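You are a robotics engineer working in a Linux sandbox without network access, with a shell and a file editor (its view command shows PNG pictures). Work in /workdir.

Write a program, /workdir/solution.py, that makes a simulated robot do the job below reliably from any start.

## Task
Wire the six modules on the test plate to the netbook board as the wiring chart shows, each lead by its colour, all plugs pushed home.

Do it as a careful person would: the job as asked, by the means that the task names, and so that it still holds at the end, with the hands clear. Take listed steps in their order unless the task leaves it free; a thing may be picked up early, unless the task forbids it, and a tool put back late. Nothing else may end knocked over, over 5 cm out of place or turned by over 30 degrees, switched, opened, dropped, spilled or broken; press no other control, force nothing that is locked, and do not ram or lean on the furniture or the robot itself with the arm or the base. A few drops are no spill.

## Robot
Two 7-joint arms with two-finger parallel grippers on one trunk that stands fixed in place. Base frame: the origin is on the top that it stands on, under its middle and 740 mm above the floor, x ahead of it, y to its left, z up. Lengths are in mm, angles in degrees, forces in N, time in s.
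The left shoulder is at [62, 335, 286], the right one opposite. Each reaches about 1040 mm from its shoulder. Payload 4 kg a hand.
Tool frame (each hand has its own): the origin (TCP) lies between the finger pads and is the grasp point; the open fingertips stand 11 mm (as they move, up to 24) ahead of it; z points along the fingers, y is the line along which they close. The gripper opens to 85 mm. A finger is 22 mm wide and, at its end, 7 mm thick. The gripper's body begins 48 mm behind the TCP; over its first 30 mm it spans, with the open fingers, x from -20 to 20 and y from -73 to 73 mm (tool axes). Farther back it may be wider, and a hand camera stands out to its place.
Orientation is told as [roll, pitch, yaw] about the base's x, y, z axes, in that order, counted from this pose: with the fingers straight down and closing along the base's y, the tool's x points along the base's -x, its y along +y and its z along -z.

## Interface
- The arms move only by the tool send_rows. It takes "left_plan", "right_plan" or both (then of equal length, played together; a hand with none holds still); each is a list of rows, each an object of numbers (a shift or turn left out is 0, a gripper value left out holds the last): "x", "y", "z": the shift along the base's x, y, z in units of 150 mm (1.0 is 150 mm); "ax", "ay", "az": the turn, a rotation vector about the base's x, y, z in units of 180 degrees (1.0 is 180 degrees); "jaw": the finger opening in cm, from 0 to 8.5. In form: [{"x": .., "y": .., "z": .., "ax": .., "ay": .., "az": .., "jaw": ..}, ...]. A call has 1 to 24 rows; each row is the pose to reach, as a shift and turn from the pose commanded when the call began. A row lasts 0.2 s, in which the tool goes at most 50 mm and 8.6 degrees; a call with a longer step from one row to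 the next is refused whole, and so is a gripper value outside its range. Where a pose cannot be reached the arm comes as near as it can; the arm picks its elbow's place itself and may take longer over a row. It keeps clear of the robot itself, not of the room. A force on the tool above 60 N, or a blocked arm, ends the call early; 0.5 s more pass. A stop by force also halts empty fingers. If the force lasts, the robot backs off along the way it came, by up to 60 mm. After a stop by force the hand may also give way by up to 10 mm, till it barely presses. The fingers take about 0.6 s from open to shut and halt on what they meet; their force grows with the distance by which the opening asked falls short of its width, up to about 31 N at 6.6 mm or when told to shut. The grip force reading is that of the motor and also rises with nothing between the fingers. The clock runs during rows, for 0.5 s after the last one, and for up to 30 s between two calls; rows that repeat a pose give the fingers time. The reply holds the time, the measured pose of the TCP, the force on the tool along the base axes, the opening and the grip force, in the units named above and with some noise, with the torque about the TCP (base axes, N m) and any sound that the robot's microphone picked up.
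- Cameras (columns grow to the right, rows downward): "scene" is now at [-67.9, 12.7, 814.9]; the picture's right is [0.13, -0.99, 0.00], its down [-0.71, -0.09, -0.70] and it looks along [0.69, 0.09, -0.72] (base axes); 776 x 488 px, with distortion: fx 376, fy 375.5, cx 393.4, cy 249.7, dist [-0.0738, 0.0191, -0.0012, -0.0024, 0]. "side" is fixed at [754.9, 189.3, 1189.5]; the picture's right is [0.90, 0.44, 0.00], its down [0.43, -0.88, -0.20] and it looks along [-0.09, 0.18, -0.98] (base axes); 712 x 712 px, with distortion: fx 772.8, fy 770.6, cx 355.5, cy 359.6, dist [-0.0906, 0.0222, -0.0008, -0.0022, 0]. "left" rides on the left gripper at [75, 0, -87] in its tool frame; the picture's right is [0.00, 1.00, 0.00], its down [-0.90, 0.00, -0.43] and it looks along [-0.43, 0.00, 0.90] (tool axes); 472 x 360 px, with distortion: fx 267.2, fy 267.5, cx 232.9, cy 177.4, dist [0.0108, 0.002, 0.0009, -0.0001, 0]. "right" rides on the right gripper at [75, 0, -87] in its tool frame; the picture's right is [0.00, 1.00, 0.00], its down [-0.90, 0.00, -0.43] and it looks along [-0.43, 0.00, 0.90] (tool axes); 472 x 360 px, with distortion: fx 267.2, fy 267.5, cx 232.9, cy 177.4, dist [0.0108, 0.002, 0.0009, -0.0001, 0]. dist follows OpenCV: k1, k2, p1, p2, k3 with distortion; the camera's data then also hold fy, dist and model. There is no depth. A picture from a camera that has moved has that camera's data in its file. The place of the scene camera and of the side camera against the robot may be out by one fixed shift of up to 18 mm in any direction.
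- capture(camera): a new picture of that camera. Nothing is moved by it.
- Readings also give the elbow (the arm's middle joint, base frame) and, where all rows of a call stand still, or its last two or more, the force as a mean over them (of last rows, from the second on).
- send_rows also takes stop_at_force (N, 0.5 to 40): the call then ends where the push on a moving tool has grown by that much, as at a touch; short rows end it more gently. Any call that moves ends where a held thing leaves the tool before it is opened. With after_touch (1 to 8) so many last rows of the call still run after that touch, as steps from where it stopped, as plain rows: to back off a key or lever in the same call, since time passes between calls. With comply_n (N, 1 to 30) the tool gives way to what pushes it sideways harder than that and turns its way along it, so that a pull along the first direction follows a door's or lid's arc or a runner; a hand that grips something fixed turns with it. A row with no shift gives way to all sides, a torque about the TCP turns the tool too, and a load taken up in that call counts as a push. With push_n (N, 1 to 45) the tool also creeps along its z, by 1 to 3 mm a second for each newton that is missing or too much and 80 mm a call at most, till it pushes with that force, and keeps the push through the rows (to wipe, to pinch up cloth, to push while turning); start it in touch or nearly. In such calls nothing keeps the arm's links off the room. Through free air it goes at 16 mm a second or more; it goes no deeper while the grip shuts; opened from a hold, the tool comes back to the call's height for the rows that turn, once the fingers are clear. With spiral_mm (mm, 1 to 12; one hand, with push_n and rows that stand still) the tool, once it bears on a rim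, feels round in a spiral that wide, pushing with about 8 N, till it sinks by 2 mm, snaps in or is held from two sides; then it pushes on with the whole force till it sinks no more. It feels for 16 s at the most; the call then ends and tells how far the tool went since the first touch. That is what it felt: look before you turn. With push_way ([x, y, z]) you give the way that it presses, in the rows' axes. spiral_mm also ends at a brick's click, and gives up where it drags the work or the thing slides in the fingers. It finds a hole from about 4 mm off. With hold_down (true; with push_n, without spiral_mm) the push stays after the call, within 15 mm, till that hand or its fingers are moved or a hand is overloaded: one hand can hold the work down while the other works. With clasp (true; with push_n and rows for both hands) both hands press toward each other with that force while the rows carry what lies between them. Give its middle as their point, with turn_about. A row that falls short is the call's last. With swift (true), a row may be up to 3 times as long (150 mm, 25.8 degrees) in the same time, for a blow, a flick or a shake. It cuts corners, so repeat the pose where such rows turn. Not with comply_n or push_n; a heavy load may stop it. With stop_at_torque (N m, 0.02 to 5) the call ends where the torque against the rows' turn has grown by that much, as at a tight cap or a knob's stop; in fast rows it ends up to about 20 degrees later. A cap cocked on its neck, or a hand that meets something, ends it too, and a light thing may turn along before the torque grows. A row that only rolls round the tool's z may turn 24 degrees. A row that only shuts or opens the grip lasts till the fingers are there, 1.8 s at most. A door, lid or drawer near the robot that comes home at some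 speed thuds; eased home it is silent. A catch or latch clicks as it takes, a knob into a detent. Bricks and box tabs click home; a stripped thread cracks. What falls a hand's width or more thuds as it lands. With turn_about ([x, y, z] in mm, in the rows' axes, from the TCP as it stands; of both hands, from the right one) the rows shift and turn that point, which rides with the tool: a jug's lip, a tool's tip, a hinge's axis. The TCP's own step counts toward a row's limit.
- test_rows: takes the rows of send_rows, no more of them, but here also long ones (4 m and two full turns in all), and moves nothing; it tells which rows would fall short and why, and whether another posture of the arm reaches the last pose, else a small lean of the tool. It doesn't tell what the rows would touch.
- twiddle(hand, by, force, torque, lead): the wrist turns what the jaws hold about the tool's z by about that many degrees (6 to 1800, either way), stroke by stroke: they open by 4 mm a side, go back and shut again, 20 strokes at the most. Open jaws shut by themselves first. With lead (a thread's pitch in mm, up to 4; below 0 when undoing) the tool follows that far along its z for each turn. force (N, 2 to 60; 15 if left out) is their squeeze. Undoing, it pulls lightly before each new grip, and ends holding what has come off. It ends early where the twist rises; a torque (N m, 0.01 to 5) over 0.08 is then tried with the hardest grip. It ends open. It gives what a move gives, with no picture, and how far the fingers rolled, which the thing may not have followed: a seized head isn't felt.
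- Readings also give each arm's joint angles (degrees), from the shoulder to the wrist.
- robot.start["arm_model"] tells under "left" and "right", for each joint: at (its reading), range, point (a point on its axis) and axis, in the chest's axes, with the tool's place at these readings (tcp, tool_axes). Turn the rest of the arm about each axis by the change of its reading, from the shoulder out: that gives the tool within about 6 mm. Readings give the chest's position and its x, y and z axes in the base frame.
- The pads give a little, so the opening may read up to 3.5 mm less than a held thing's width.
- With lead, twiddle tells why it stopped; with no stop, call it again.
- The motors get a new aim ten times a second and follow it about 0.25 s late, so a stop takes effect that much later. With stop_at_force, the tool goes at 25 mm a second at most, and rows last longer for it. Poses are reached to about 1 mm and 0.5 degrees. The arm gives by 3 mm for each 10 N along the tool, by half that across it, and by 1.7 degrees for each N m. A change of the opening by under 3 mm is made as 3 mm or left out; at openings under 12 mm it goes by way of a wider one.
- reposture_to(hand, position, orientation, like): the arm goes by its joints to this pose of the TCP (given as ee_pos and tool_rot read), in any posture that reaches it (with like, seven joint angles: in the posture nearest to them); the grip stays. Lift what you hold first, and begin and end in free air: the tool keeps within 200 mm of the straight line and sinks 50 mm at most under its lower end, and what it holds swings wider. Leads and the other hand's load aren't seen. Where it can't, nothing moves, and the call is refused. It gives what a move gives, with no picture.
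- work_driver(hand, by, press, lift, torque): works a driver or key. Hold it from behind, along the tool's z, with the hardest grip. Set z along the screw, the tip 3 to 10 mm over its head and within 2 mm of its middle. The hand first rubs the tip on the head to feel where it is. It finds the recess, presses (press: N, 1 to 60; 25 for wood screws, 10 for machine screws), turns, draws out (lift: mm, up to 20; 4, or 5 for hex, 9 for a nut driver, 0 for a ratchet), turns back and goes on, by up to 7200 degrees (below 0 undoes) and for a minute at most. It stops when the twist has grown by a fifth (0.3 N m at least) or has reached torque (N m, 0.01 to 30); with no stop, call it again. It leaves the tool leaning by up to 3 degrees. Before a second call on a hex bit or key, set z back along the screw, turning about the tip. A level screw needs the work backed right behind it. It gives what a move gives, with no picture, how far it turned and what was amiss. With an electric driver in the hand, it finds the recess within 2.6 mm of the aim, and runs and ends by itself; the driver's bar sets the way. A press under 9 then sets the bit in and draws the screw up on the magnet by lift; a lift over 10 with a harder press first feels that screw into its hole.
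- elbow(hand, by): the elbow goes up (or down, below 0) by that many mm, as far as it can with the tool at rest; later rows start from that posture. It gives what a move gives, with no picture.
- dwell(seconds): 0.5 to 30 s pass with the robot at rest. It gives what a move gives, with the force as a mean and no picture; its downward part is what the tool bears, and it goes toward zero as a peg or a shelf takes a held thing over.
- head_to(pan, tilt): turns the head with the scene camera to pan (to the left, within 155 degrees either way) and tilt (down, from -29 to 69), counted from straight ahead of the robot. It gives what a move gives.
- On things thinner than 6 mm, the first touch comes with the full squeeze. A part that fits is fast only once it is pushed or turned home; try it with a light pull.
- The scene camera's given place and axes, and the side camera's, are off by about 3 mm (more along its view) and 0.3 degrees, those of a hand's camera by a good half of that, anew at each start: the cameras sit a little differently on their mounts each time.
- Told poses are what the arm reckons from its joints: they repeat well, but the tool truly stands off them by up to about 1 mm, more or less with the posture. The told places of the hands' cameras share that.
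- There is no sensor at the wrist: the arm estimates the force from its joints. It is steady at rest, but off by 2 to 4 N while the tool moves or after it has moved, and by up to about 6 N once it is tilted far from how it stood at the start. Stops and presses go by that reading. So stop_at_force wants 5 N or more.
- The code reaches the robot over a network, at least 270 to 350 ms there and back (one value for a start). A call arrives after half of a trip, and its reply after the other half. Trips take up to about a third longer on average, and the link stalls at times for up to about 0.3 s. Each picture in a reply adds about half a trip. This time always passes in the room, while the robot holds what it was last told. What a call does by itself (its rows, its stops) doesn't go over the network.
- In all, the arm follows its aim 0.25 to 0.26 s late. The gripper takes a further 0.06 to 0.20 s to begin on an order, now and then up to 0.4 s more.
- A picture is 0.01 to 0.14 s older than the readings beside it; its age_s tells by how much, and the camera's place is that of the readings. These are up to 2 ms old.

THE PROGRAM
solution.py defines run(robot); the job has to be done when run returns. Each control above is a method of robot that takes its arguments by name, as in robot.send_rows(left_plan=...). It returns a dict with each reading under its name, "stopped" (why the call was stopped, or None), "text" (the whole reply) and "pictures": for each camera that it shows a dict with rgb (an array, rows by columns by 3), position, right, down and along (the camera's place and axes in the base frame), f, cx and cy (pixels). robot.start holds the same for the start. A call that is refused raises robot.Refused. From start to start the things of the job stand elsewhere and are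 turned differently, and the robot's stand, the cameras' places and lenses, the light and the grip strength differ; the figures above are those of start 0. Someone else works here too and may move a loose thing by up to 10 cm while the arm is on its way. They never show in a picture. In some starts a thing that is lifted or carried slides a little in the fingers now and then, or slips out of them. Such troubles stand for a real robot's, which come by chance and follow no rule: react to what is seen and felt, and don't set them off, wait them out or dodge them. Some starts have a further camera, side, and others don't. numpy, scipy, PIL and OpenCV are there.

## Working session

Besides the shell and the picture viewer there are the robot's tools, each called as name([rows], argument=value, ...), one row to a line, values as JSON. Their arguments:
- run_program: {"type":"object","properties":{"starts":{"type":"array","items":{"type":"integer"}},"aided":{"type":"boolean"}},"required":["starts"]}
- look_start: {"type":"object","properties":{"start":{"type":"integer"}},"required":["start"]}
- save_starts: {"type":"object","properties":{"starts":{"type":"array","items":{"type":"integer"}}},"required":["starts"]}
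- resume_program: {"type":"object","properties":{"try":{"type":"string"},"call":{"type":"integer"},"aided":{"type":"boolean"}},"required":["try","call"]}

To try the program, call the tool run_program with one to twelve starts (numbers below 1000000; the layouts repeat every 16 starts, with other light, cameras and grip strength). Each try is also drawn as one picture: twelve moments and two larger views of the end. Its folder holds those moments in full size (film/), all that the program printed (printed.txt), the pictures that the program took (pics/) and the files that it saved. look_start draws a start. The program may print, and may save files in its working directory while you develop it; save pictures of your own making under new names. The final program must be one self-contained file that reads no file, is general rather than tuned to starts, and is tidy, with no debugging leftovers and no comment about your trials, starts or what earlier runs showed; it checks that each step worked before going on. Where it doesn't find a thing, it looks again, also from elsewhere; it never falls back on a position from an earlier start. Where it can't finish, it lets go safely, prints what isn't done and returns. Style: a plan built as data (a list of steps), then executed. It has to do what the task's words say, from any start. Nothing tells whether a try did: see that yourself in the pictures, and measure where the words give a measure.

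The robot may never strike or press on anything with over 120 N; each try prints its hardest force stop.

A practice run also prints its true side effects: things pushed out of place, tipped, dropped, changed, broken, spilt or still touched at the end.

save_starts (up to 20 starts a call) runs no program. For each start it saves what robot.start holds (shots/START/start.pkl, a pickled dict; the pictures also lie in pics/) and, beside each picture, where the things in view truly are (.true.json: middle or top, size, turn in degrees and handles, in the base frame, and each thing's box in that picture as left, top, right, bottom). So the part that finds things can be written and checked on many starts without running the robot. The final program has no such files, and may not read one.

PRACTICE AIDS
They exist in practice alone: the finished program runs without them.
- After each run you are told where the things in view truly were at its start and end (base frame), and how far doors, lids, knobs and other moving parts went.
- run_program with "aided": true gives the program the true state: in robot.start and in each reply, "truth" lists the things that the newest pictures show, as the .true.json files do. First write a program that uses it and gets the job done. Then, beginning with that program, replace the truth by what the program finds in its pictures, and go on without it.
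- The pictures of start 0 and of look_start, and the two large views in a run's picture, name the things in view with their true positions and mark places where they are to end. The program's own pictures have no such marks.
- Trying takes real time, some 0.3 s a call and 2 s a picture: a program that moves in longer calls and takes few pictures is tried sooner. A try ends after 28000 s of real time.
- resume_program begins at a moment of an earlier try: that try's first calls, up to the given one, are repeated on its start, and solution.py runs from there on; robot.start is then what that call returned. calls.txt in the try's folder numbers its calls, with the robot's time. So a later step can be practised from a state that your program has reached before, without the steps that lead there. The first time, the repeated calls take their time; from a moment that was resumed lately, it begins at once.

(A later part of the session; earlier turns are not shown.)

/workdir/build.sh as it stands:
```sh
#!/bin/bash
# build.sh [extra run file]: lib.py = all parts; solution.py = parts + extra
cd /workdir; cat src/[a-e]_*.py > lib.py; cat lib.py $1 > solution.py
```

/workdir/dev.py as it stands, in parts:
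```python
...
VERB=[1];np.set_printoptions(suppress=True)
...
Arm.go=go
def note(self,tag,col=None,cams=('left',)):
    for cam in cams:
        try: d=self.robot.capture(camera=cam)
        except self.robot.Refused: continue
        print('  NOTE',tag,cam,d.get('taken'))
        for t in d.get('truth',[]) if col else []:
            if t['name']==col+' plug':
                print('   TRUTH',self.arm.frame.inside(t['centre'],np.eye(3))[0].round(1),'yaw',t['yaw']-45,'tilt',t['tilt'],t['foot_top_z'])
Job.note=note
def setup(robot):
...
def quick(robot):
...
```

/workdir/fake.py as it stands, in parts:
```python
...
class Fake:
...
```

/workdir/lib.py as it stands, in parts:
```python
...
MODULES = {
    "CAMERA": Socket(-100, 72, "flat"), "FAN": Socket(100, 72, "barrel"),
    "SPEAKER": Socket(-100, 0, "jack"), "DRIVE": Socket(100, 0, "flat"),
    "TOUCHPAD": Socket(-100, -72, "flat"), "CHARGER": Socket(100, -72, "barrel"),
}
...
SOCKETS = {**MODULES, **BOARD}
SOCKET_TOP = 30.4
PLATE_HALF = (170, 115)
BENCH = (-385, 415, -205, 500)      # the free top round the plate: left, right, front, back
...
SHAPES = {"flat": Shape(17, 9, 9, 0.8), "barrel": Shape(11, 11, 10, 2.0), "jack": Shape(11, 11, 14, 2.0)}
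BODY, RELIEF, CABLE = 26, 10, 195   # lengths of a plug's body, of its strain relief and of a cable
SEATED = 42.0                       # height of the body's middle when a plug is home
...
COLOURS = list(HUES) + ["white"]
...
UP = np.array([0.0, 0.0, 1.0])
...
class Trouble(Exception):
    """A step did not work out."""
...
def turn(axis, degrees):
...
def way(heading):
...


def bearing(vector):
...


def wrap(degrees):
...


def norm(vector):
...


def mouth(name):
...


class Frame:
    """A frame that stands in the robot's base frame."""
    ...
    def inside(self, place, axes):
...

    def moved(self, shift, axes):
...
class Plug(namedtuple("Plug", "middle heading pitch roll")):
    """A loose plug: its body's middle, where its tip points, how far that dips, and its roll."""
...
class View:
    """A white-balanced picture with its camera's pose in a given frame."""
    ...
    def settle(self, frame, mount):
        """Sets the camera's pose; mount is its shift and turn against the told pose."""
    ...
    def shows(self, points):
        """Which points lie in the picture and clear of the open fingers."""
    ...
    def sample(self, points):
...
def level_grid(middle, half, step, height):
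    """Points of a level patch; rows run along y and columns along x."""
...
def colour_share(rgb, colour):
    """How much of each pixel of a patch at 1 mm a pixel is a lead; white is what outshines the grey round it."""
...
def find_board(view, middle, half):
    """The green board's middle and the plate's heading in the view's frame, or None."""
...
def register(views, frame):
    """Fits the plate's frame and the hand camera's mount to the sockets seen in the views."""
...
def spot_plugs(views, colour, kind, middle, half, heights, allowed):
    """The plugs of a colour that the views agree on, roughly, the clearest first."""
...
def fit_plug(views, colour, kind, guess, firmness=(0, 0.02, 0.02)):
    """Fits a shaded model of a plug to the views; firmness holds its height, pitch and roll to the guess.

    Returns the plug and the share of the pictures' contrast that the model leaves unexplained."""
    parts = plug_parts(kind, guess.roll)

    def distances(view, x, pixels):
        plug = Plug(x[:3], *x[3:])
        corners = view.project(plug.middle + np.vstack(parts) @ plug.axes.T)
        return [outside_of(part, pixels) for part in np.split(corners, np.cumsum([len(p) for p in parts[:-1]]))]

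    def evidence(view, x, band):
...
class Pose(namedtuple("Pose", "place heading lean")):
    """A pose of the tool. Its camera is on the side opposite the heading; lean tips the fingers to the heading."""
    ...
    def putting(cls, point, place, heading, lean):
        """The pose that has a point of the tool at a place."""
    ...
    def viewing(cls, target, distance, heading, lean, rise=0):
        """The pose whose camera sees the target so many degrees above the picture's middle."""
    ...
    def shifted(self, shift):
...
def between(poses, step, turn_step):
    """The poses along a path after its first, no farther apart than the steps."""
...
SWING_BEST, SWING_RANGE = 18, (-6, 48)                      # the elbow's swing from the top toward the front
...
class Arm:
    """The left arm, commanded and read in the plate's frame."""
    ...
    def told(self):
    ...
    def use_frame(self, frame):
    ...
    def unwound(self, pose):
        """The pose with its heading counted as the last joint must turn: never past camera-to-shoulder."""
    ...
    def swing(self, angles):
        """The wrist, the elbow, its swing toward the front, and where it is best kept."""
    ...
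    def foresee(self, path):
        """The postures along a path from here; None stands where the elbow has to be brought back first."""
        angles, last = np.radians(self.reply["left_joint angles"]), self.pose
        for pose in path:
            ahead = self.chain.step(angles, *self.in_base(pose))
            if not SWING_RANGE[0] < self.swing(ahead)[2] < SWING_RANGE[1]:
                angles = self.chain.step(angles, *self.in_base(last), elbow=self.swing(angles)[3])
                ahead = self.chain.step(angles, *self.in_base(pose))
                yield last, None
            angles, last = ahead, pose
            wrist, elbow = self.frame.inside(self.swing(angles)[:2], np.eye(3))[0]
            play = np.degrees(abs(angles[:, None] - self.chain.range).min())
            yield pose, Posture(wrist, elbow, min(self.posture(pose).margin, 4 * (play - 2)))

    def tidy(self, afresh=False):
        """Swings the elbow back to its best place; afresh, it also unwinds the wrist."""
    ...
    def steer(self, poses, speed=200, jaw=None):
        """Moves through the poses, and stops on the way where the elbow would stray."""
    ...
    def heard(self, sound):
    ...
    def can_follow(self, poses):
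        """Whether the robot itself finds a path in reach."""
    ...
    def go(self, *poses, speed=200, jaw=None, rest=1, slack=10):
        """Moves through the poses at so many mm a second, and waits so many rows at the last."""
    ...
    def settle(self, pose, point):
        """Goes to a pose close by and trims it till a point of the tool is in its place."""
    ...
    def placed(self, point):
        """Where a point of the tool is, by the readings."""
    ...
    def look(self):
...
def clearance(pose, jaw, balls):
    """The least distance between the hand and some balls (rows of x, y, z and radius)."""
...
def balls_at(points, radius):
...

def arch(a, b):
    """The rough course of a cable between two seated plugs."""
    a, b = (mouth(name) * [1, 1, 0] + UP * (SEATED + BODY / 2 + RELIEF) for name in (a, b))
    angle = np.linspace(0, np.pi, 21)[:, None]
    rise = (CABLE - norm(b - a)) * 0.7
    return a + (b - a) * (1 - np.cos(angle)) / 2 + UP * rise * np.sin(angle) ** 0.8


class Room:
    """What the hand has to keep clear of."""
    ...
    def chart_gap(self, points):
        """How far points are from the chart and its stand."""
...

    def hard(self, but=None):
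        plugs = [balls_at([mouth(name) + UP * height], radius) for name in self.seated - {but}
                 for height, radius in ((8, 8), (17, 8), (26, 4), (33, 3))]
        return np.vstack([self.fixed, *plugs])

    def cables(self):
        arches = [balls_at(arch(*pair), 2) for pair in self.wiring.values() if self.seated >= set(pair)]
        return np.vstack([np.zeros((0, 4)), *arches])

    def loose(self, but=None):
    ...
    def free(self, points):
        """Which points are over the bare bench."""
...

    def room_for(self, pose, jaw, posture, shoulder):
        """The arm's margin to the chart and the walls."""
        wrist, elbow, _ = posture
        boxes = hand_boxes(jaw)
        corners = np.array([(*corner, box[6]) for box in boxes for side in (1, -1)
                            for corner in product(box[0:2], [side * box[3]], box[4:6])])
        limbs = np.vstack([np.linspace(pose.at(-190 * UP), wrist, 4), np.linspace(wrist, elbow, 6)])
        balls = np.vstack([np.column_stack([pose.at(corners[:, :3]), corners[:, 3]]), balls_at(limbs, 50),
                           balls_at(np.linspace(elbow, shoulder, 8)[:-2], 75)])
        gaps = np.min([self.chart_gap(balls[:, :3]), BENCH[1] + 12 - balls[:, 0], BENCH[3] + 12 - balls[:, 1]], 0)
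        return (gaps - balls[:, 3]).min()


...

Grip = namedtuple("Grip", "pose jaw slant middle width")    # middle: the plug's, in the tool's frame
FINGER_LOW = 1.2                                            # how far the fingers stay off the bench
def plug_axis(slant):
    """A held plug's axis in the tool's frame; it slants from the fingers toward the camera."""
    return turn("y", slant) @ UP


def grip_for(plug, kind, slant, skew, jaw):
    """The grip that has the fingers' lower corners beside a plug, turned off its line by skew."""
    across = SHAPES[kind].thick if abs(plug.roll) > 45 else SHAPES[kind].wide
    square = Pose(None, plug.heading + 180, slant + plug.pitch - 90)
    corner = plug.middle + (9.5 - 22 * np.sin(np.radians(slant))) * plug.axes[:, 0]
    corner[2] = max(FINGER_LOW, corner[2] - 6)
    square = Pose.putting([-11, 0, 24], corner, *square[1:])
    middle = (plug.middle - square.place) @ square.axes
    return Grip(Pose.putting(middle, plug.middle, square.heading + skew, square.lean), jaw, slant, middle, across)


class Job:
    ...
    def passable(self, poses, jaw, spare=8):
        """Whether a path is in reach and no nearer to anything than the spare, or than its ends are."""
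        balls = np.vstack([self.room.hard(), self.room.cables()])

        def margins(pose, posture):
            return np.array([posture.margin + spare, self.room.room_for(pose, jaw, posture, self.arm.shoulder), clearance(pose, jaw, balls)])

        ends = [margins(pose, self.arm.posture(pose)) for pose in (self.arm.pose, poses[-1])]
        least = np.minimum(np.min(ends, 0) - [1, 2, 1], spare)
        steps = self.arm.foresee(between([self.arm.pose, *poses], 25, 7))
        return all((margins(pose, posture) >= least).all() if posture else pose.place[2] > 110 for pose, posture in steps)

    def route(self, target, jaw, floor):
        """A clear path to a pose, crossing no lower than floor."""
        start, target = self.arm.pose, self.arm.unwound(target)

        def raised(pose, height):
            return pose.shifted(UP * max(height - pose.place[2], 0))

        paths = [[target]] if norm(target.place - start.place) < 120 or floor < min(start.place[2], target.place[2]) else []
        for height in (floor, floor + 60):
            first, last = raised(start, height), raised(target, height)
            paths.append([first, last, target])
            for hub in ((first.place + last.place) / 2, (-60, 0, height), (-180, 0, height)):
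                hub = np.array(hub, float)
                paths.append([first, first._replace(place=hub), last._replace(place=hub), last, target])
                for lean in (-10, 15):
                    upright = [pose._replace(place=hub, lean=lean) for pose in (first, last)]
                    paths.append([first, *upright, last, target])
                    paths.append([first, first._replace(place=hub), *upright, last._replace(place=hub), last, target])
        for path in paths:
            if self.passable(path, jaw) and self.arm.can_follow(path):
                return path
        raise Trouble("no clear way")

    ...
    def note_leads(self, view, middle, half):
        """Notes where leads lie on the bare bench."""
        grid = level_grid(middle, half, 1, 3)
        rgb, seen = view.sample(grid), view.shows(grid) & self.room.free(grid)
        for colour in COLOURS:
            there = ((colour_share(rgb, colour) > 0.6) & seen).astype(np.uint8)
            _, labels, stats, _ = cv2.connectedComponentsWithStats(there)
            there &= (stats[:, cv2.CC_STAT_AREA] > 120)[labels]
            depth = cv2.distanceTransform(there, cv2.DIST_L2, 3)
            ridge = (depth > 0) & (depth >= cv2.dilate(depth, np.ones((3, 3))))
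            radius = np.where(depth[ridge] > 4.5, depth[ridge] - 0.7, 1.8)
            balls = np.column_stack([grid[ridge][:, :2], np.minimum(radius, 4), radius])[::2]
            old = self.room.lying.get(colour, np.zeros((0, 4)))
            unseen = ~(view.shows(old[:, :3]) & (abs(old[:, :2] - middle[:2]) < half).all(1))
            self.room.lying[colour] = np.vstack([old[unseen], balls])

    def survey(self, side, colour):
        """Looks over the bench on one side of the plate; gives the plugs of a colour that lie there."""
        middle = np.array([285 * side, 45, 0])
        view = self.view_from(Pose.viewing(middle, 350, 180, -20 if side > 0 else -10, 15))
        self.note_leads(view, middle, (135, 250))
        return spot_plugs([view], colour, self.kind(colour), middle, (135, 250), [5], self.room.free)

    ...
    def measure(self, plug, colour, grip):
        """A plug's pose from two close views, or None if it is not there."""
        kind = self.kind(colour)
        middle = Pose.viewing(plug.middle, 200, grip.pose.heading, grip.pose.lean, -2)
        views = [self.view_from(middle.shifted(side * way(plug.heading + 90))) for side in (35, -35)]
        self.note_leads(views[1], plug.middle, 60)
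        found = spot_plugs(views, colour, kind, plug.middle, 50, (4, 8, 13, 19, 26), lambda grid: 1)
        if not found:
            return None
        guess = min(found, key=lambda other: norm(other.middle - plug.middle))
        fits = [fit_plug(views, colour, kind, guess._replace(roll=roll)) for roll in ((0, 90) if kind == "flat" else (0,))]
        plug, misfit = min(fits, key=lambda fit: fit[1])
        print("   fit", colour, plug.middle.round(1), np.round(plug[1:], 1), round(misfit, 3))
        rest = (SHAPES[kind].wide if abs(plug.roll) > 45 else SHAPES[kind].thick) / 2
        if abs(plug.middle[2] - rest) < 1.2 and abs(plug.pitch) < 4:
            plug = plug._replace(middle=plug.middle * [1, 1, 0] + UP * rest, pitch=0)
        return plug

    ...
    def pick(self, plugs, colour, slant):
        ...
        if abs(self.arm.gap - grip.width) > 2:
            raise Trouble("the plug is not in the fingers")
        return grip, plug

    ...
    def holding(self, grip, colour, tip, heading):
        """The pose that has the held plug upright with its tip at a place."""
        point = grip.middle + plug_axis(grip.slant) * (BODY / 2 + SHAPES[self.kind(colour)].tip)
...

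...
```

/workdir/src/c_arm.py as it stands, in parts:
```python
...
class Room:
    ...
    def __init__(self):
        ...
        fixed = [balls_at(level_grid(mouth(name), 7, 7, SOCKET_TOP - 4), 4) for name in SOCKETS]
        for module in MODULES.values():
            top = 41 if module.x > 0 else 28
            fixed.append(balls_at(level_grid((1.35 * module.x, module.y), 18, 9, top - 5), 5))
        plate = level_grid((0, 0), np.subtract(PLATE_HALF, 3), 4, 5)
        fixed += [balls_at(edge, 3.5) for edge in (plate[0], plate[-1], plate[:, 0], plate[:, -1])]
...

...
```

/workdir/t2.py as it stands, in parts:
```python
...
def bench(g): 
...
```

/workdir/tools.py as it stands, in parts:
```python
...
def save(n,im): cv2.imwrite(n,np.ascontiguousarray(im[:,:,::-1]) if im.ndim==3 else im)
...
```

```bash
cd /workdir && python3 - <<'EOF'
s=open('src/a_base.py').read()
s=s.replace("BODY, RELIEF, CABLE = 26, 10, 195   # lengths of a plug's body, of its strain relief and of a cable","BODY, RELIEF, CABLE = 26, 10, 215   # lengths of a plug's body, of its strain relief and of a cable")
open('src/a_base.py','w').write(s)
s=open('src/c_arm.py').read()
s=s.replace("rise = (CABLE - norm(b - a)) * 0.7","rise = 0.42 * np.sqrt(CABLE ** 2 - norm(b - a) ** 2)")
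s=s.replace('''        arches = [balls_at(arch(*pair), 2) for pair in self.wiring.values() if self.seated >= set(pair)]
        return np.vstack([np.zeros((0, 4)), *arches])
''','''        arches = [balls_at(arch(*pair), 2) for pair in self.wiring.values() if self.seated >= set(pair)]
        return np.vstack([np.zeros((0, 4)), *arches])
''')
s=s.replace('''    def room_for(''','''    def gap_at(self, points, colour):
        """How much bare bench is round some points, up to 30 mm."""
        x, y = points[:, 0], points[:, 1]
        gaps = [x - BENCH[0], BENCH[1] - x, y - BENCH[2], self.chart_gap(points),
                np.maximum(abs(x) - PLATE_HALF[0], abs(y) - PLATE_HALF[1])]
        others = self.loose(but=colour)
        gaps += list(norm(others[:, None, :2] - points[:, :2]) - others[:, 3:] - 12)
        return min(np.min(gaps), 30)

    def room_for(''')
open('src/c_arm.py','w').write(s)
EOF
cat > src/d_job.py <<'EOF'


# ---------------------------------------------------------------- choosing how

Grip = namedtuple("Grip", "pose jaw slant middle width tip")    # middle, tip: the plug's, in the tool's frame
Entry = namedtuple("Entry", "socket heading")
Lay = namedtuple("Lay", "entry trail overshoot")
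FINGER_LOW = 1.2                                                # how far the fingers stay off the bench
FIRST_SLANT, SLANTS = 32, (32, 38, 45)
LAY_PATH = ((180, 182), (172, 155), (145, 110), (100, 75), (0, 52))     # the held tip: out from the socket, and up


def plug_axis(slant):
    """A held plug's axis in the tool's frame; it slants from the fingers toward the camera."""
    return turn("y", slant) @ UP


def grip_for(plug, kind, slant, skew=0, play=14):
    """The grip that has the fingers' lower corners beside a plug, turned off its line by skew."""
    width = SHAPES[kind].thick if abs(plug.roll) > 45 else SHAPES[kind].wide
    square = Pose(None, plug.heading + 180, slant + plug.pitch - 90)
    corner = plug.middle + (9.5 - 22 * np.sin(np.radians(slant))) * plug.axes[:, 0]
    corner[2] = max(FINGER_LOW, corner[2] - 6)
    square = Pose.putting([-11, 0, 24], corner, *square[1:])
    middle = (plug.middle - square.place) @ square.axes
    return Grip(Pose.putting(middle, plug.middle, square.heading + skew, square.lean), width + play + abs(skew) / 2.5,
                slant, middle, width, middle + plug_axis(slant) * (BODY / 2 + SHAPES[kind].tip))


def lying(place, heading, kind):
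    return Plug(place * [1, 1, 0] + UP * SHAPES[kind].thick / 2, heading, 0, 0)


def best(options):
    """The cheapest of some pairs of cost and choice; its cost is infinite if there is none."""
    return min(options, key=lambda option: option[0], default=(np.inf, None))


class Planner:
    """Weighs grips, ways into a socket and places for the free end against the room as it is."""

    def __init__(self, arm, room, colour):
        self.arm, self.room, self.colour = arm, room, colour
        self.kind = SOCKETS[room.wiring[colour][0]].kind
        self.hard, self.cables, self.loose = room.hard(), room.cables(), room.loose(but=colour)

    def upright(self, grip, tip, heading):
        """The pose that has the held plug upright with its tip at a place."""
        return self.arm.unwound(Pose.putting(grip.tip, tip, heading, grip.slant))

    def cost(self, poses, jaw, hard):
        """Infinite for poses out of reach or in touch with something hard; else more, the tighter they are."""
        postures = [self.arm.posture(pose) for pose in poses]
        reach = min(posture.margin for posture in postures)
        if reach < 5:
            return np.inf
        gap = min(min(clearance(pose, jaw, hard), self.room.room_for(pose, jaw, posture, self.arm.shoulder) - 8)
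                  for pose, posture in zip(poses, postures))
        brush = max(10 - min(clearance(pose, jaw, self.cables) for pose in poses), 0)
        return np.inf if gap < 1 else max(25 - reach, 0) / 10 + max(8 - gap, 0) / 3 + brush / 10

    def grip(self, plug, slant, hard):
        options = []
        for skew in (0, 10, -10, 20, -20, 30, -30):
            for play in (14, 8):
                grip = grip_for(plug, self.kind, slant, skew, play)
                grip = grip._replace(pose=self.arm.unwound(grip.pose))
                crowding = sum(max(1 - clearance(grip.pose, jaw, self.loose), 0) for jaw in (grip.jaw, grip.width))
                cost = self.cost([grip.pose, grip.pose.shifted(UP * 60)], grip.jaw, hard)
                options.append((cost + (skew / 14) ** 2 + (play < 10) + 2 * crowding, grip))
                if not crowding:
                    break
        return best(options)

    def entries(self, socket, grip, hard):
        """The headings with which a held plug can go into a socket, with their costs."""
        headings = range(0, 360, 15)
        if self.kind == "flat":
            headings = (90, 270) if grip.width == SHAPES["flat"].wide else (0, 180)
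        hard = hard[norm(hard[:, :2] - mouth(socket)[:2]) > 14]
        for heading in headings:
            poses = [self.upright(grip, mouth(socket) + UP * height, heading) for height in (-SHAPES[self.kind].tip, 50)]
            yield self.cost(poses, grip.width + 10, hard), Entry(socket, heading)

    def second(self, plug, socket, hard):
        """The best grip on a plug together with the way into its socket."""
        options = []
        for slant in SLANTS:
            grip_cost, grip = self.grip(plug, slant, hard)
            if grip_cost < np.inf:
                cost, entry = best(
                    (cost + abs(self.upright(grip, mouth(socket), entry.heading).heading - grip.pose.heading) / 200, entry)
                    for cost, entry in self.entries(socket, grip, hard))
                options.append((grip_cost + cost, (grip, entry)))
        return best(options)

    def lay_path(self, grip, lay):
        foot = mouth(lay.entry.socket) * [1, 1, 0]
        return [self.upright(grip, foot + way(lay.trail) * (out - lay.overshoot) + UP * up, lay.entry.heading)
                for out, up in LAY_PATH]

    def lay(self, grip):
        """Which socket to fill first, and where to trail the other end so that it can be picked up."""
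        options, pair = [], self.room.wiring[self.colour]
        for first, second in (pair, pair[::-1]):
            entries = [option for option in self.entries(first, grip, self.hard) if option[0] < np.inf]
            foot, hard = mouth(first) * [1, 1, 0], np.vstack([self.hard, seated_plug(first)])
            for trail in range(0, 360, 10):
                course = foot + np.outer(np.arange(20, 150, 10), way(trail))
                tall = np.vstack([self.cables, self.hard[self.hard[:, 2] > 45], [(1e3, 0, 0, 0)]])
                crossing = max(25 - norm(tall[:, None, :2] - course[:, :2]).min(), 0) / 5
                lays = []
                for overshoot in (0, 35):
                    space = self.room.gap_at(foot + np.outer(np.arange(170, 236, 13) - overshoot, way(trail)), self.colour)
                    for cost, entry in entries if space > 2 else []:
                        twist = abs(wrap(trail - entry.heading)) / (40 if self.kind == "flat" else 60)
                        if twist <= 1:
                            lay = Lay(entry, trail, overshoot)
                            cost += self.cost(self.lay_path(grip, lay)[::2], grip.width, self.hard)
                            lays.append((cost + crossing + twist ** 2 + max(20 - space, 0) / 6, lay))
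                cost, lay = best(lays)
                if cost < np.inf:
                    plug = lying(foot + way(trail) * (192 - lay.overshoot / 2.5), trail, self.kind)
                    options.append((cost + self.second(plug, second, hard)[0], lay))
        self.options = sorted(options, key=lambda option: option[0])
        return best(options)
EOF
python3 - <<'EOF'
s=open('/workdir/src/c_arm.py').read()
s=s.replace('''    def hard(self, but=None):
        plugs = [balls_at([mouth(name) + UP * height], radius) for name in self.seated - {but}
                 for height, radius in ((8, 8), (17, 8), (26, 4), (33, 3))]
        return np.vstack([self.fixed, *plugs])
''','''    def hard(self):
        return np.vstack([self.fixed, *map(seated_plug, self.seated)])
''')
s=s.replace('''def arch(a, b):''','''def seated_plug(name):
    return np.array([(*mouth(name) + UP * height, radius) for height, radius in ((8, 8), (17, 8), (26, 4), (33, 3))])


def arch(a, b):''')
open('/workdir/src/c_arm.py','w').write(s)
EOF
cp lib.py /tmp/oldlib.py
cat > src/e_job.py <<'EOF'


# ---------------------------------------------------------------- the work

class Job:
    def __init__(self, robot):
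        self.robot, self.arm, self.room = robot, Arm(robot), Room()

    def kind(self, colour):
        return SOCKETS[self.room.wiring[colour][0]].kind

    def planner(self, colour):
        return Planner(self.arm, self.room, colour)

    # -- moving

    def passable(self, poses, jaw, spare=8):
        """Whether a path is in reach and no nearer to anything than the spare, or than its ends are."""
        hard, cables = self.room.hard(), self.room.cables()

        def margins(pose, posture):
            return np.array([posture.margin + spare, self.room.room_for(pose, jaw, posture, self.arm.shoulder),
                             clearance(pose, jaw, hard), clearance(pose, jaw, cables)])

        ends = [margins(pose, self.arm.posture(pose)) for pose in (self.arm.pose, poses[-1])]
        least = np.minimum(np.min(ends, 0) - [1, 2, 1, 15], spare)
        steps = self.arm.foresee(between([self.arm.pose, *poses], 25, 7))
        return all((margins(pose, posture) >= least).all() if posture else pose.place[2] > 110 for pose, posture in steps)

    def first_passable(self, paths, jaw):
        for path in paths:
            if self.passable(path, jaw) and self.arm.can_follow(path):
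                return path
        raise Trouble("no clear way")

    def routes(self, target, floor):
        """Paths to a pose that cross no lower than floor, the shortest first."""
        start, target = self.arm.pose, self.arm.unwound(target)

        def raised(pose, height):
            for inward in (1, 0.85, 0.7, 0.5):
                above = pose._replace(place=np.append(pose.place[:2] * inward, max(height, pose.place[2])))
                if self.arm.posture(above).margin > 5:
                    break
            return above

        if norm(target.place - start.place) < 120 or floor <= min(start.place[2], target.place[2]):
            yield [target]
        for height in (floor, floor + 60):
            first, last = raised(start, height), raised(target, height)
            yield [first, last, target]
            for hub in ((first.place + last.place) / 2, (-60, 0, height), (-180, 0, height)):
                hub = np.array(hub, float)
                yield [first, first._replace(place=hub), last._replace(place=hub), last, target]
                for lean in (-10, 15):
                    upright = [pose._replace(place=hub, lean=lean) for pose in (first, last)]
                    yield [first, *upright, last, target]
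                    yield [first, first._replace(place=hub), *upright, last._replace(place=hub), last, target]

    def travel(self, target, jaw=None, floor=190, speed=200):
        arm = self.arm
        *high, target = self.first_passable(self.routes(target, floor), arm.jaw if jaw is None else jaw)
        if high:
            arm.steer(high, speed, jaw)
            if abs(arm.swing(np.radians(arm.reply["left_joint angles"]))[2] - SWING_BEST) > 14:
                arm.tidy()
        arm.steer([target], speed, jaw)

    def recentre(self):
        self.travel(Pose(np.array([-30, 0, 260]), 225, 0))
        self.arm.tidy(afresh=True)

    def view_from(self, pose):
        self.travel(pose, jaw=85)
        return self.arm.look()

    # -- finding things

    def find_plate(self):
        arm = self.arm
        scene = View(self.robot.start["pictures"]["scene"], arm.frame, on_hand=False)
        place, heading = find_board(scene, (550, 0), (550, 900))
        arm.use_frame(Frame(place, turn("z", heading)))
        arm.go(arm.pose.shifted(UP * max(320 - arm.pose.place[2], 0)))
        arm.go(arm.unwound(Pose(np.array([-30, 20, 320]), 270, -10)))
        place, heading = find_board(arm.look(), (0, 0), 250)
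        arm.use_frame(arm.frame.moved(place, turn("z", heading)))

    def read_chart(self):
        self.arm.go(Pose(np.array([-60, 85, 275]), 270, -58))
        self.room.chart, self.room.wiring = read_chart(self.arm.look())
        self.recentre()

    def calibrate(self):
        middle = UP * SOCKET_TOP
        views = [self.view_from(Pose.viewing(middle + [x, 0, 0], 235, heading, lean, 12))
                 for x, heading, lean in ((-50, 270, -15), (50, 270, 5), (0, 270, 30), (0, 180, -15), (-30, 90, 0), (0, 180, 15))]
        frame, self.arm.mount = register(views, self.arm.frame)
        self.arm.use_frame(frame)

    def note_leads(self, view, middle, half):
        """Notes where leads lie on the bare bench."""
        grid = level_grid(middle, half, 1, 3)
        rgb, seen = view.sample(grid), view.shows(grid) & self.room.free(grid)
        for colour in COLOURS:
            if self.room.seated & set(self.room.wiring[colour]):
                self.room.lying.pop(colour, None)
                continue
            there = ((colour_share(rgb, colour) > 0.6) & seen).astype(np.uint8)
            _, labels, stats, _ = cv2.connectedComponentsWithStats(there)
            there &= (stats[:, cv2.CC_STAT_AREA] > 120)[labels]
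            depth = cv2.distanceTransform(there, cv2.DIST_L2, 3)
            ridge = (depth > 0) & (depth >= cv2.dilate(depth, np.ones((3, 3))))
            radius = np.where(depth[ridge] > 4.5, depth[ridge] - 0.7, 1.8)
            balls = np.column_stack([grid[ridge][:, :2], np.minimum(radius, 4), radius])[::2]
            old = self.room.lying.get(colour, np.zeros((0, 4)))
            unseen = ~(view.shows(old[:, :3]) & (abs(old[:, :2] - middle[:2]) < half).all(1))
            self.room.lying[colour] = np.vstack([old[unseen], balls])

    def survey(self, side, colour):
        """Looks over the bench on one side of the plate; gives the plugs of a colour that lie there."""
        middle = np.array([285 * side, 45, 0])
        view = self.view_from(Pose.viewing(middle, 350, 180, -20 if side > 0 else -10, 15))
        self.note_leads(view, middle, (135, 250))
        return spot_plugs([view], colour, self.kind(colour), middle, (135, 250), [5], self.room.free)

    def look_near(self, place, colour):
        outward = bearing(place) + 180
        view = self.view_from(Pose.viewing(place, 290, np.clip(self.arm.unwound(Pose(place, outward, 0)).heading, 40, 270), -20, 10))
        self.note_leads(view, place, 130)
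        return spot_plugs([view], colour, self.kind(colour), place, 130, [5], self.room.free)

    def measure(self, plug, colour, grip):
        """A plug's pose from two close views, or None if it is not there."""
        kind = self.kind(colour)
        middle = Pose.viewing(plug.middle, 200, grip.pose.heading, grip.pose.lean, -2)
        views = [self.view_from(middle.shifted(side * way(plug.heading + 90))) for side in (35, -35)]
        self.note_leads(views[1], plug.middle, 60)
        found = spot_plugs(views, colour, kind, plug.middle, 50, (4, 8, 13, 19, 26), lambda grid: 1)
        if not found:
            return None
        guess = min(found, key=lambda other: norm(other.middle - plug.middle))
        fits = [fit_plug(views, colour, kind, guess._replace(roll=roll)) for roll in ((0, 90) if kind == "flat" else (0,))]
        plug, misfit = min(fits, key=lambda fit: fit[1])
        print("   fit", colour, plug.middle.round(1), np.round(plug[1:], 1), round(misfit, 3))
        rest = (SHAPES[kind].wide if abs(plug.roll) > 45 else SHAPES[kind].thick) / 2
        if abs(plug.middle[2] - rest) < 1.5 and abs(plug.pitch) < 5:
            plug = plug._replace(middle=plug.middle * [1, 1, 0] + UP * rest, pitch=0)
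        return plug

    # -- picking a plug up

    def grasp(self, grip):
        self.travel(grip.pose.shifted(UP * 30), jaw=grip.jaw, floor=0, speed=120)
        self.arm.go(grip.pose.shifted(UP * 4), speed=70)
        self.arm.settle(grip.pose, grip.middle)
        self.arm.go(jaw=0, rest=4)
        if abs(self.arm.gap - grip.width) > 2:
            raise Trouble("the plug is not in the fingers")

    # -- putting a plug in

    def insert(self, grip, colour, entry):
        arm, name = self.arm, entry.socket
        pose = self.planner(colour).upright(grip, mouth(name) + UP * 7, entry.heading)
        arm.settle(pose, grip.tip)
        self.note("hover", colour, grip)
        start, idle, log = arm.pose, arm.force, []
        for push in np.arange(7, 45, 2.5):
            arm.go(start.shifted(-UP * push), speed=25, rest=1, slack=30)
            sunk, load = SOCKET_TOP - arm.placed(grip.tip)[2], arm.force - idle
            log.append(f"{sunk:.1f}/{load[2]:.0f}")
            if arm.heard("snap") or load[2] > 28:
                break
        home = arm.heard("snap")
        print("   push", name, entry.heading, *log, load.round(), (arm.placed(grip.tip) - mouth(name))[:2].round(1), home)
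        arm.go(arm.actual, speed=40, slack=30)
        if not home:
            raise Trouble("no snap")
        self.room.seated.add(name)
        arm.go(jaw=grip.width + 10, rest=3)
        arm.go(arm.pose.shifted(-70 * arm.pose.axes[:, 2]), speed=70)

    def first_end(self, colour):
        arm = self.arm
        self.recentre()
        side = np.sign(self.room.lying[colour][:, 0].mean())
        plugs = self.survey(side, colour)
        plan = self.planner(colour)
        cost, (plug, grip) = best((cost, (plug, grip)) for plug in plugs for cost, grip in [plan.grip(plug, FIRST_SLANT, plan.hard)])
        plug = self.measure(plug, colour, grip)
        plan = self.planner(colour)
        cost, grip = plan.grip(plug, FIRST_SLANT, plan.hard)
        cost2, lay = plan.lay(grip)
        print("   grip", round(cost, 1), "skew", round(wrap(grip.pose.heading - plug.heading - 180)), "lay", round(cost2, 1), lay)
        self.grasp(grip)
        self.note("picked", colour, grip)
        arm.go(arm.pose.shifted(UP * 50 - way(plug.heading) * 15), speed=100)
        here = arm.pose
        lifts = ([Pose(np.append((here.place - 100 * way(plug.heading))[:2] * inward, 270), here.heading + share * (190 - here.heading), here.lean)]
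                 for inward in (1, 0.85, 0.7) for share in (0, 0.4, 0.8))
        arm.steer(self.first_passable(lifts, 0), speed=150)
        path = plan.lay_path(grip, lay)
        self.travel(path[0].shifted(UP * 25), floor=340 if self.room.seated else 280)
        arm.go(path[0], speed=80, rest=5)
        arm.go(*path[1:], speed=80)
        self.insert(grip, colour, lay.entry)
        return mouth(lay.entry.socket) * [1, 1, 0] + way(lay.trail) * 185

    def second_end(self, colour, place):
        arm = self.arm
        first, socket = sorted(self.room.wiring[colour], key=lambda name: name not in self.room.seated)
        plugs = self.look_near(place, colour)
        plug = min(plugs, key=lambda plug: norm(plug.middle - place))
        plan = self.planner(colour)
        cost, (grip, entry) = plan.second(plug, socket, plan.hard)
        plug = self.measure(plug, colour, grip)
        cost, (grip, entry) = plan.second(plug, socket, plan.hard)
        print("   grip", round(cost, 1), "skew", round(wrap(grip.pose.heading - plug.heading - 180)), "slant", grip.slant, entry)
        self.grasp(grip)
        self.note("picked", colour, grip)
        foot, across = mouth(first) * [1, 1, 0], mouth(socket) - mouth(first)
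        out = (plug.middle - foot) * [1, 1, 0] / norm((plug.middle - foot)[:2])
        arm.go(arm.pose.shifted(UP * 50 - out * 25), speed=80)

        def tip_at(share):
            return foot + share * across + UP * min(20 + np.sqrt(180 ** 2 - norm(share * across) ** 2), 170)

        over = plan.upright(grip, tip_at(1), entry.heading)
        paths = ([Pose.putting(grip.middle, foot + 70 * out + UP * 170, arm.pose.heading, lean),
                  Pose.putting(grip.middle, foot + 0.25 * across + UP * 185, over.heading, lean),
                  plan.upright(grip, tip_at(0.7), entry.heading), over] for lean in (-10, 10, -30))
        arm.steer(self.first_passable(paths, 0), speed=130)
        self.note("over", colour, grip, "side")
        arm.go(plan.upright(grip, mouth(socket) + UP * 20, entry.heading), speed=80)
        self.insert(grip, colour, entry)
EOF
python3 - <<'EOF'
s=open('/workdir/dev.py').read()
a=s.index("def note(");b=s.index("Job.note=note")
s=s[:a]+'''def note(self,tag,col,grip,cam='left'):
    try: d=self.robot.capture(camera=cam)
    except self.robot.Refused: return
    place,axes=self.arm.frame.inside(*self.arm.told())
    for t in d.get('truth',[]):
        if t['name']==col+' plug':
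            c=(self.arm.frame.inside(t['centre'],np.eye(3))[0]-place)@axes
            e=(c-grip.middle)@turn('y',grip.slant)-UP*SHAPES[self.kind(col)].tip/2
            if norm(e)<30: print('   NOTE',tag,e.round(1),'tilt',t['tilt'],'yaw',round(t['yaw']-45))
'''+s[b:]
open('/workdir/dev.py','w').write(s)
EOF
./build.sh /dev/null
cat > k5.py <<'EOF'
from fake import *
import time
exec(open('dev.py').read());VERB[0]=0
r=Fake(1);J=quick(r);arm=J.arm
def line(x0,y0,x1,y1): return balls_at(np.linspace([x0,y0,2],[x1,y1,2],40),3)
J.room.lying={'yellow':line(-205,-140,-195,130),'green':line(-275,-60,-295,210),'orange':line(-245,-70,-260,180),'blue':line(220,-120,220,140),'white':line(260,-130,320,130),'red':line(245,-20,280,240)}
for col in ('orange','blue','white','green','red','yellow'):
    t=time.time();P=J.planner(col);g=grip_for(lying(np.zeros(3),90,P.kind),P.kind,32);P.lay(g)
    print(col,round(time.time()-t,1),[(round(float(c),1),l.entry.socket,l.entry.heading,l.trail,l.overshoot) for c,l in P.options[:6]])
    l=P.options[0][1];sec=[n for n in J.room.wiring[col] if n!=l.entry.socket][0]
    c,(g,e)=P.second(lying(mouth(l.entry.socket)+way(l.trail)*185,l.trail,P.kind),sec,np.vstack([P.hard,seated_plug(l.entry.socket)]));print('    ',round(c,1),g.slant,round(wrap(g.pose.heading-l.trail-180)),e)
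    J.room.seated|=set(J.room.wiring[col]);J.room.lying.pop(col)
EOF
python3 k5.py
```

```text
      dev 8.0 at z 290.0
orange 0.1 []Traceback (most recent call last):
  File "/workdir/k5.py", line 10, in <module>
    l=P.options[0][1];sec=[n for n in J.room.wiring[col] if n!=l.entry.socket][0]
      ~~~~~~~~~^^^
IndexError: list index out of range
```

```bash
cd /workdir && cat > k6.py <<'EOF'
exec(open('k5.py').read().split('for col in')[0])
P=J.planner('orange');g=grip_for(lying(np.zeros(3),90,P.kind),P.kind,32)
print(list(P.entries('DRIVE',g,P.hard)))
for h in (-9,-10.4,50):
  pose=P.upright(g,mouth('DRIVE')+UP*h,270);po=arm.posture(pose);hard=P.hard[norm(P.hard[:,:2]-mouth('DRIVE')[:2])>14]
  print(po.margin,clearance(pose,27,hard),J.room.room_for(pose,27,po,arm.shoulder))
  c=[clearance(pose,27,hard[i:i+1]) for i in range(len(hard))];print(hard[np.argmin(c)])
EOF
python3 k6.py
```

```text
      dev 8.0 at z 290.0
[(inf, Entry(socket='DRIVE', heading=90)), (inf, Entry(socket='DRIVE', heading=270))]
150.9999569909403 -3.8714886214377042 91.53093465179708
[117.  18.  36.   5.]
151.08743523585315 -4.613375591364189 90.8309346517971
[117.  18.  36.   5.]
144.23984968685988 50.0 104.91289666532208
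[-107.    65.    26.4    4. ]
```

```bash
cd /workdir && cat > m4.py <<'EOF'
from lib import *
import tools,glob
fr=Frame((624.49,394.13,-.2),turn('z',45.06));mt=np.array([-0.63,0.21,0.72,-0.26,0.02,0])
V=[View(tools.load(f'runs/013_start1/pics/{i:03d}_left.png'),fr,mt) for i in (18,22,33,29)]
rows=[]
for z in (14,20,26,32,38):
    g=level_grid((130,0),(50,110),.5,z)[::-1]
    ims=[v.sample(g).mean(-1)*v.shows(g) for v in V[:3]]
    im=np.clip(np.stack(ims,-1)*1.6,0,255).astype(np.uint8).copy();cv2.putText(im,str(z),(4,16),0,.6,(255,255,0),2);rows.append(im)
rows2=[]
for z in (12,17,22,27,32):
    g=level_grid((-130,0),(50,110),.5,z)[::-1]
    W=[View(tools.load(f'runs/013_start1/pics/{i:03d}_left.png'),fr,mt) for i in (15,22,29)]
    ims=[v.sample(g).mean(-1)*v.shows(g) for v in W]
    im=np.clip(np.stack(ims,-1)*1.3,0,255).astype(np.uint8).copy();cv2.putText(im,str(z),(4,16),0,.6,(255,255,0),2);rows2.append(im)
tools.save('v/a.png',cv2.resize(np.vstack([np.hstack(rows),np.hstack(rows2)]),None,fx=1.5,fy=1.5))
EOF
python3 m4.py
```

```text
(no output)
```

View /workdir/v/a.png

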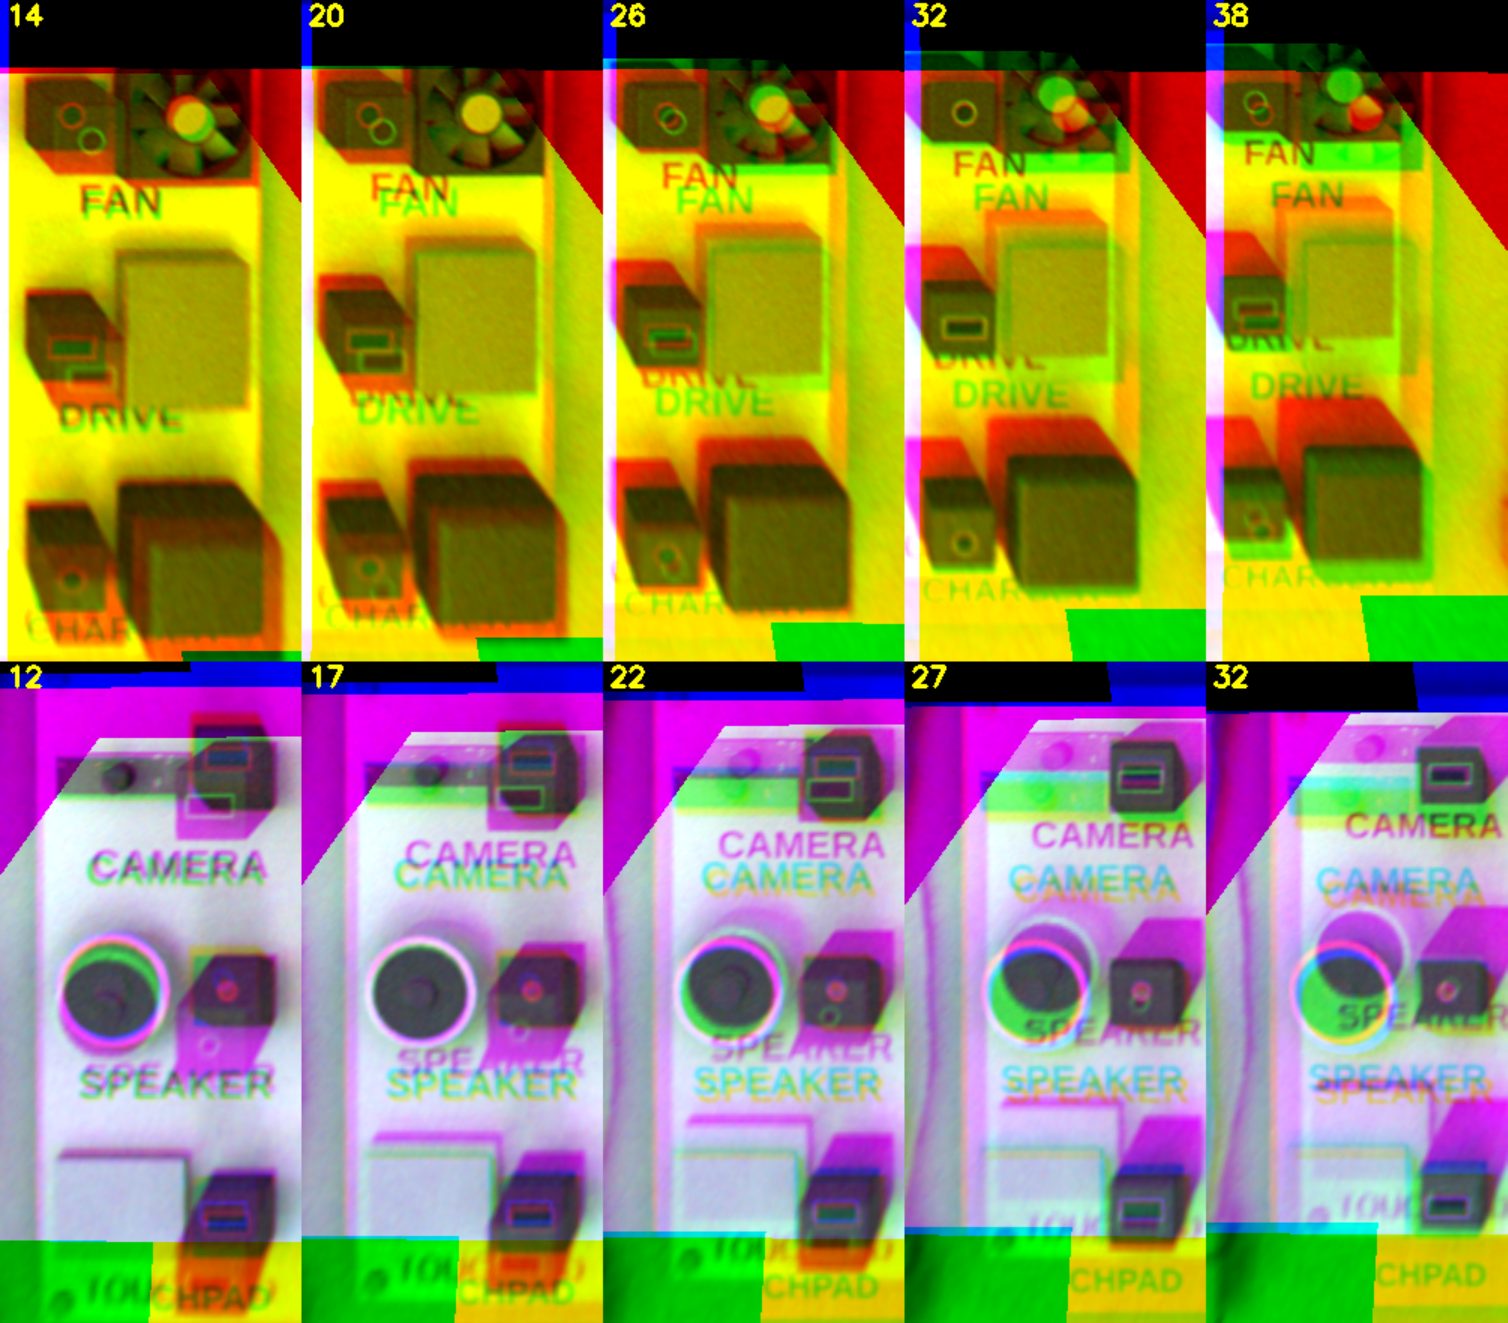

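```bash
cd /workdir && python3 - <<'EOF'
s=open('src/c_arm.py').read()
s=s.replace('''        for module in MODULES.values():
            top = 41 if module.x > 0 else 28
            fixed.append(balls_at(level_grid((1.35 * module.x, module.y), 18, 9, top - 5), 5))
''','''        fixed += [balls_at(level_grid((1.36 * x, y), 18, 9, 24), 5) for x, y, _ in MODULES.values()]
''')
open('src/c_arm.py','w').write(s)
EOF
./build.sh /dev/null; python3 k5.py
```

```text
      dev 8.0 at z 290.0
orange 0.4 [(3.3, 'DRIVE', 270, 290, 35), (3.4, 'DRIVE', 270, 250, 35), (3.7, 'DRIVE', 270, 280, 35), (3.8, 'DRIVE', 270, 260, 35), (4.1, 'DRIVE', 270, 230, 0), (4.2, 'DRIVE', 270, 270, 35)]
     0.8 38 0 Entry(socket='F', heading=270)
blue 1.0 [(3.3, 'C', 270, 250, 35), (3.6, 'C', 270, 280, 35), (3.7, 'C', 270, 260, 35), (4.0, 'C', 270, 290, 35), (4.1, 'C', 270, 270, 35), (4.1, 'C', 90, 70, 35)]
     1.7 38 0 Entry(socket='TOUCHPAD', heading=270)
white 0.6 [(6.4, 'D', 270, 250, 35), (12.2, 'D', 270, 290, 35), (12.7, 'D', 270, 260, 35), (13.8, 'D', 270, 310, 0), (14.5, 'D', 270, 270, 35), (15.8, 'D', 270, 280, 35)]
     4.0 38 10 Entry(socket='CAMERA', heading=270)
green 4.4 [(5.0, 'SPEAKER', 225, 210, 0), (5.2, 'SPEAKER', 225, 200, 0), (5.4, 'SPEAKER', 225, 190, 0), (5.6, 'E', 240, 220, 35), (5.7, 'SPEAKER', 225, 180, 0), (5.8, 'SPEAKER', 165, 170, 35)]
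     1.3 45 0 Entry(socket='E', heading=60)
red 3.1 [(2.7, 'CHARGER', 30, 40, 35), (3.4, 'B', 300, 0, 0), (3.4, 'B', 300, 350, 0), (3.7, 'CHARGER', 30, 30, 35), (4.4, 'CHARGER', 15, 20, 35), (4.6, 'B', 300, 340, 0)]
     0.0 45 0 Entry(socket='B', heading=225)
yellow 3.8 [(0.6, 'FAN', 300, 310, 0), (0.6, 'FAN', 300, 320, 0), (0.7, 'FAN', 300, 330, 0), (0.8, 'FAN', 300, 340, 0), (1.0, 'FAN', 300, 350, 0), (1.3, 'FAN', 300, 0, 0)]
     1.1 45 0 Entry(socket='A', heading=240)
```

```bash
cd /workdir && cat > e4.py <<'EOF'
def run(robot):
    J=setup(robot);VERB[0]=0
    for side in (1,-1): J.survey(side,'red')
    for col in ('orange','blue','white','green','red','yellow'):
        print('=====',col,J.arm.reply['clock'])
        place=J.first_end(col)
        J.second_end(col,place)
        J.view_from(Pose.viewing(UP*60,330,120,15,10));J.robot.capture(camera='side')
EOF
cat dev.py e4.py > /tmp/run.py; ./build.sh /tmp/run.py
```

```text
(no output)
```

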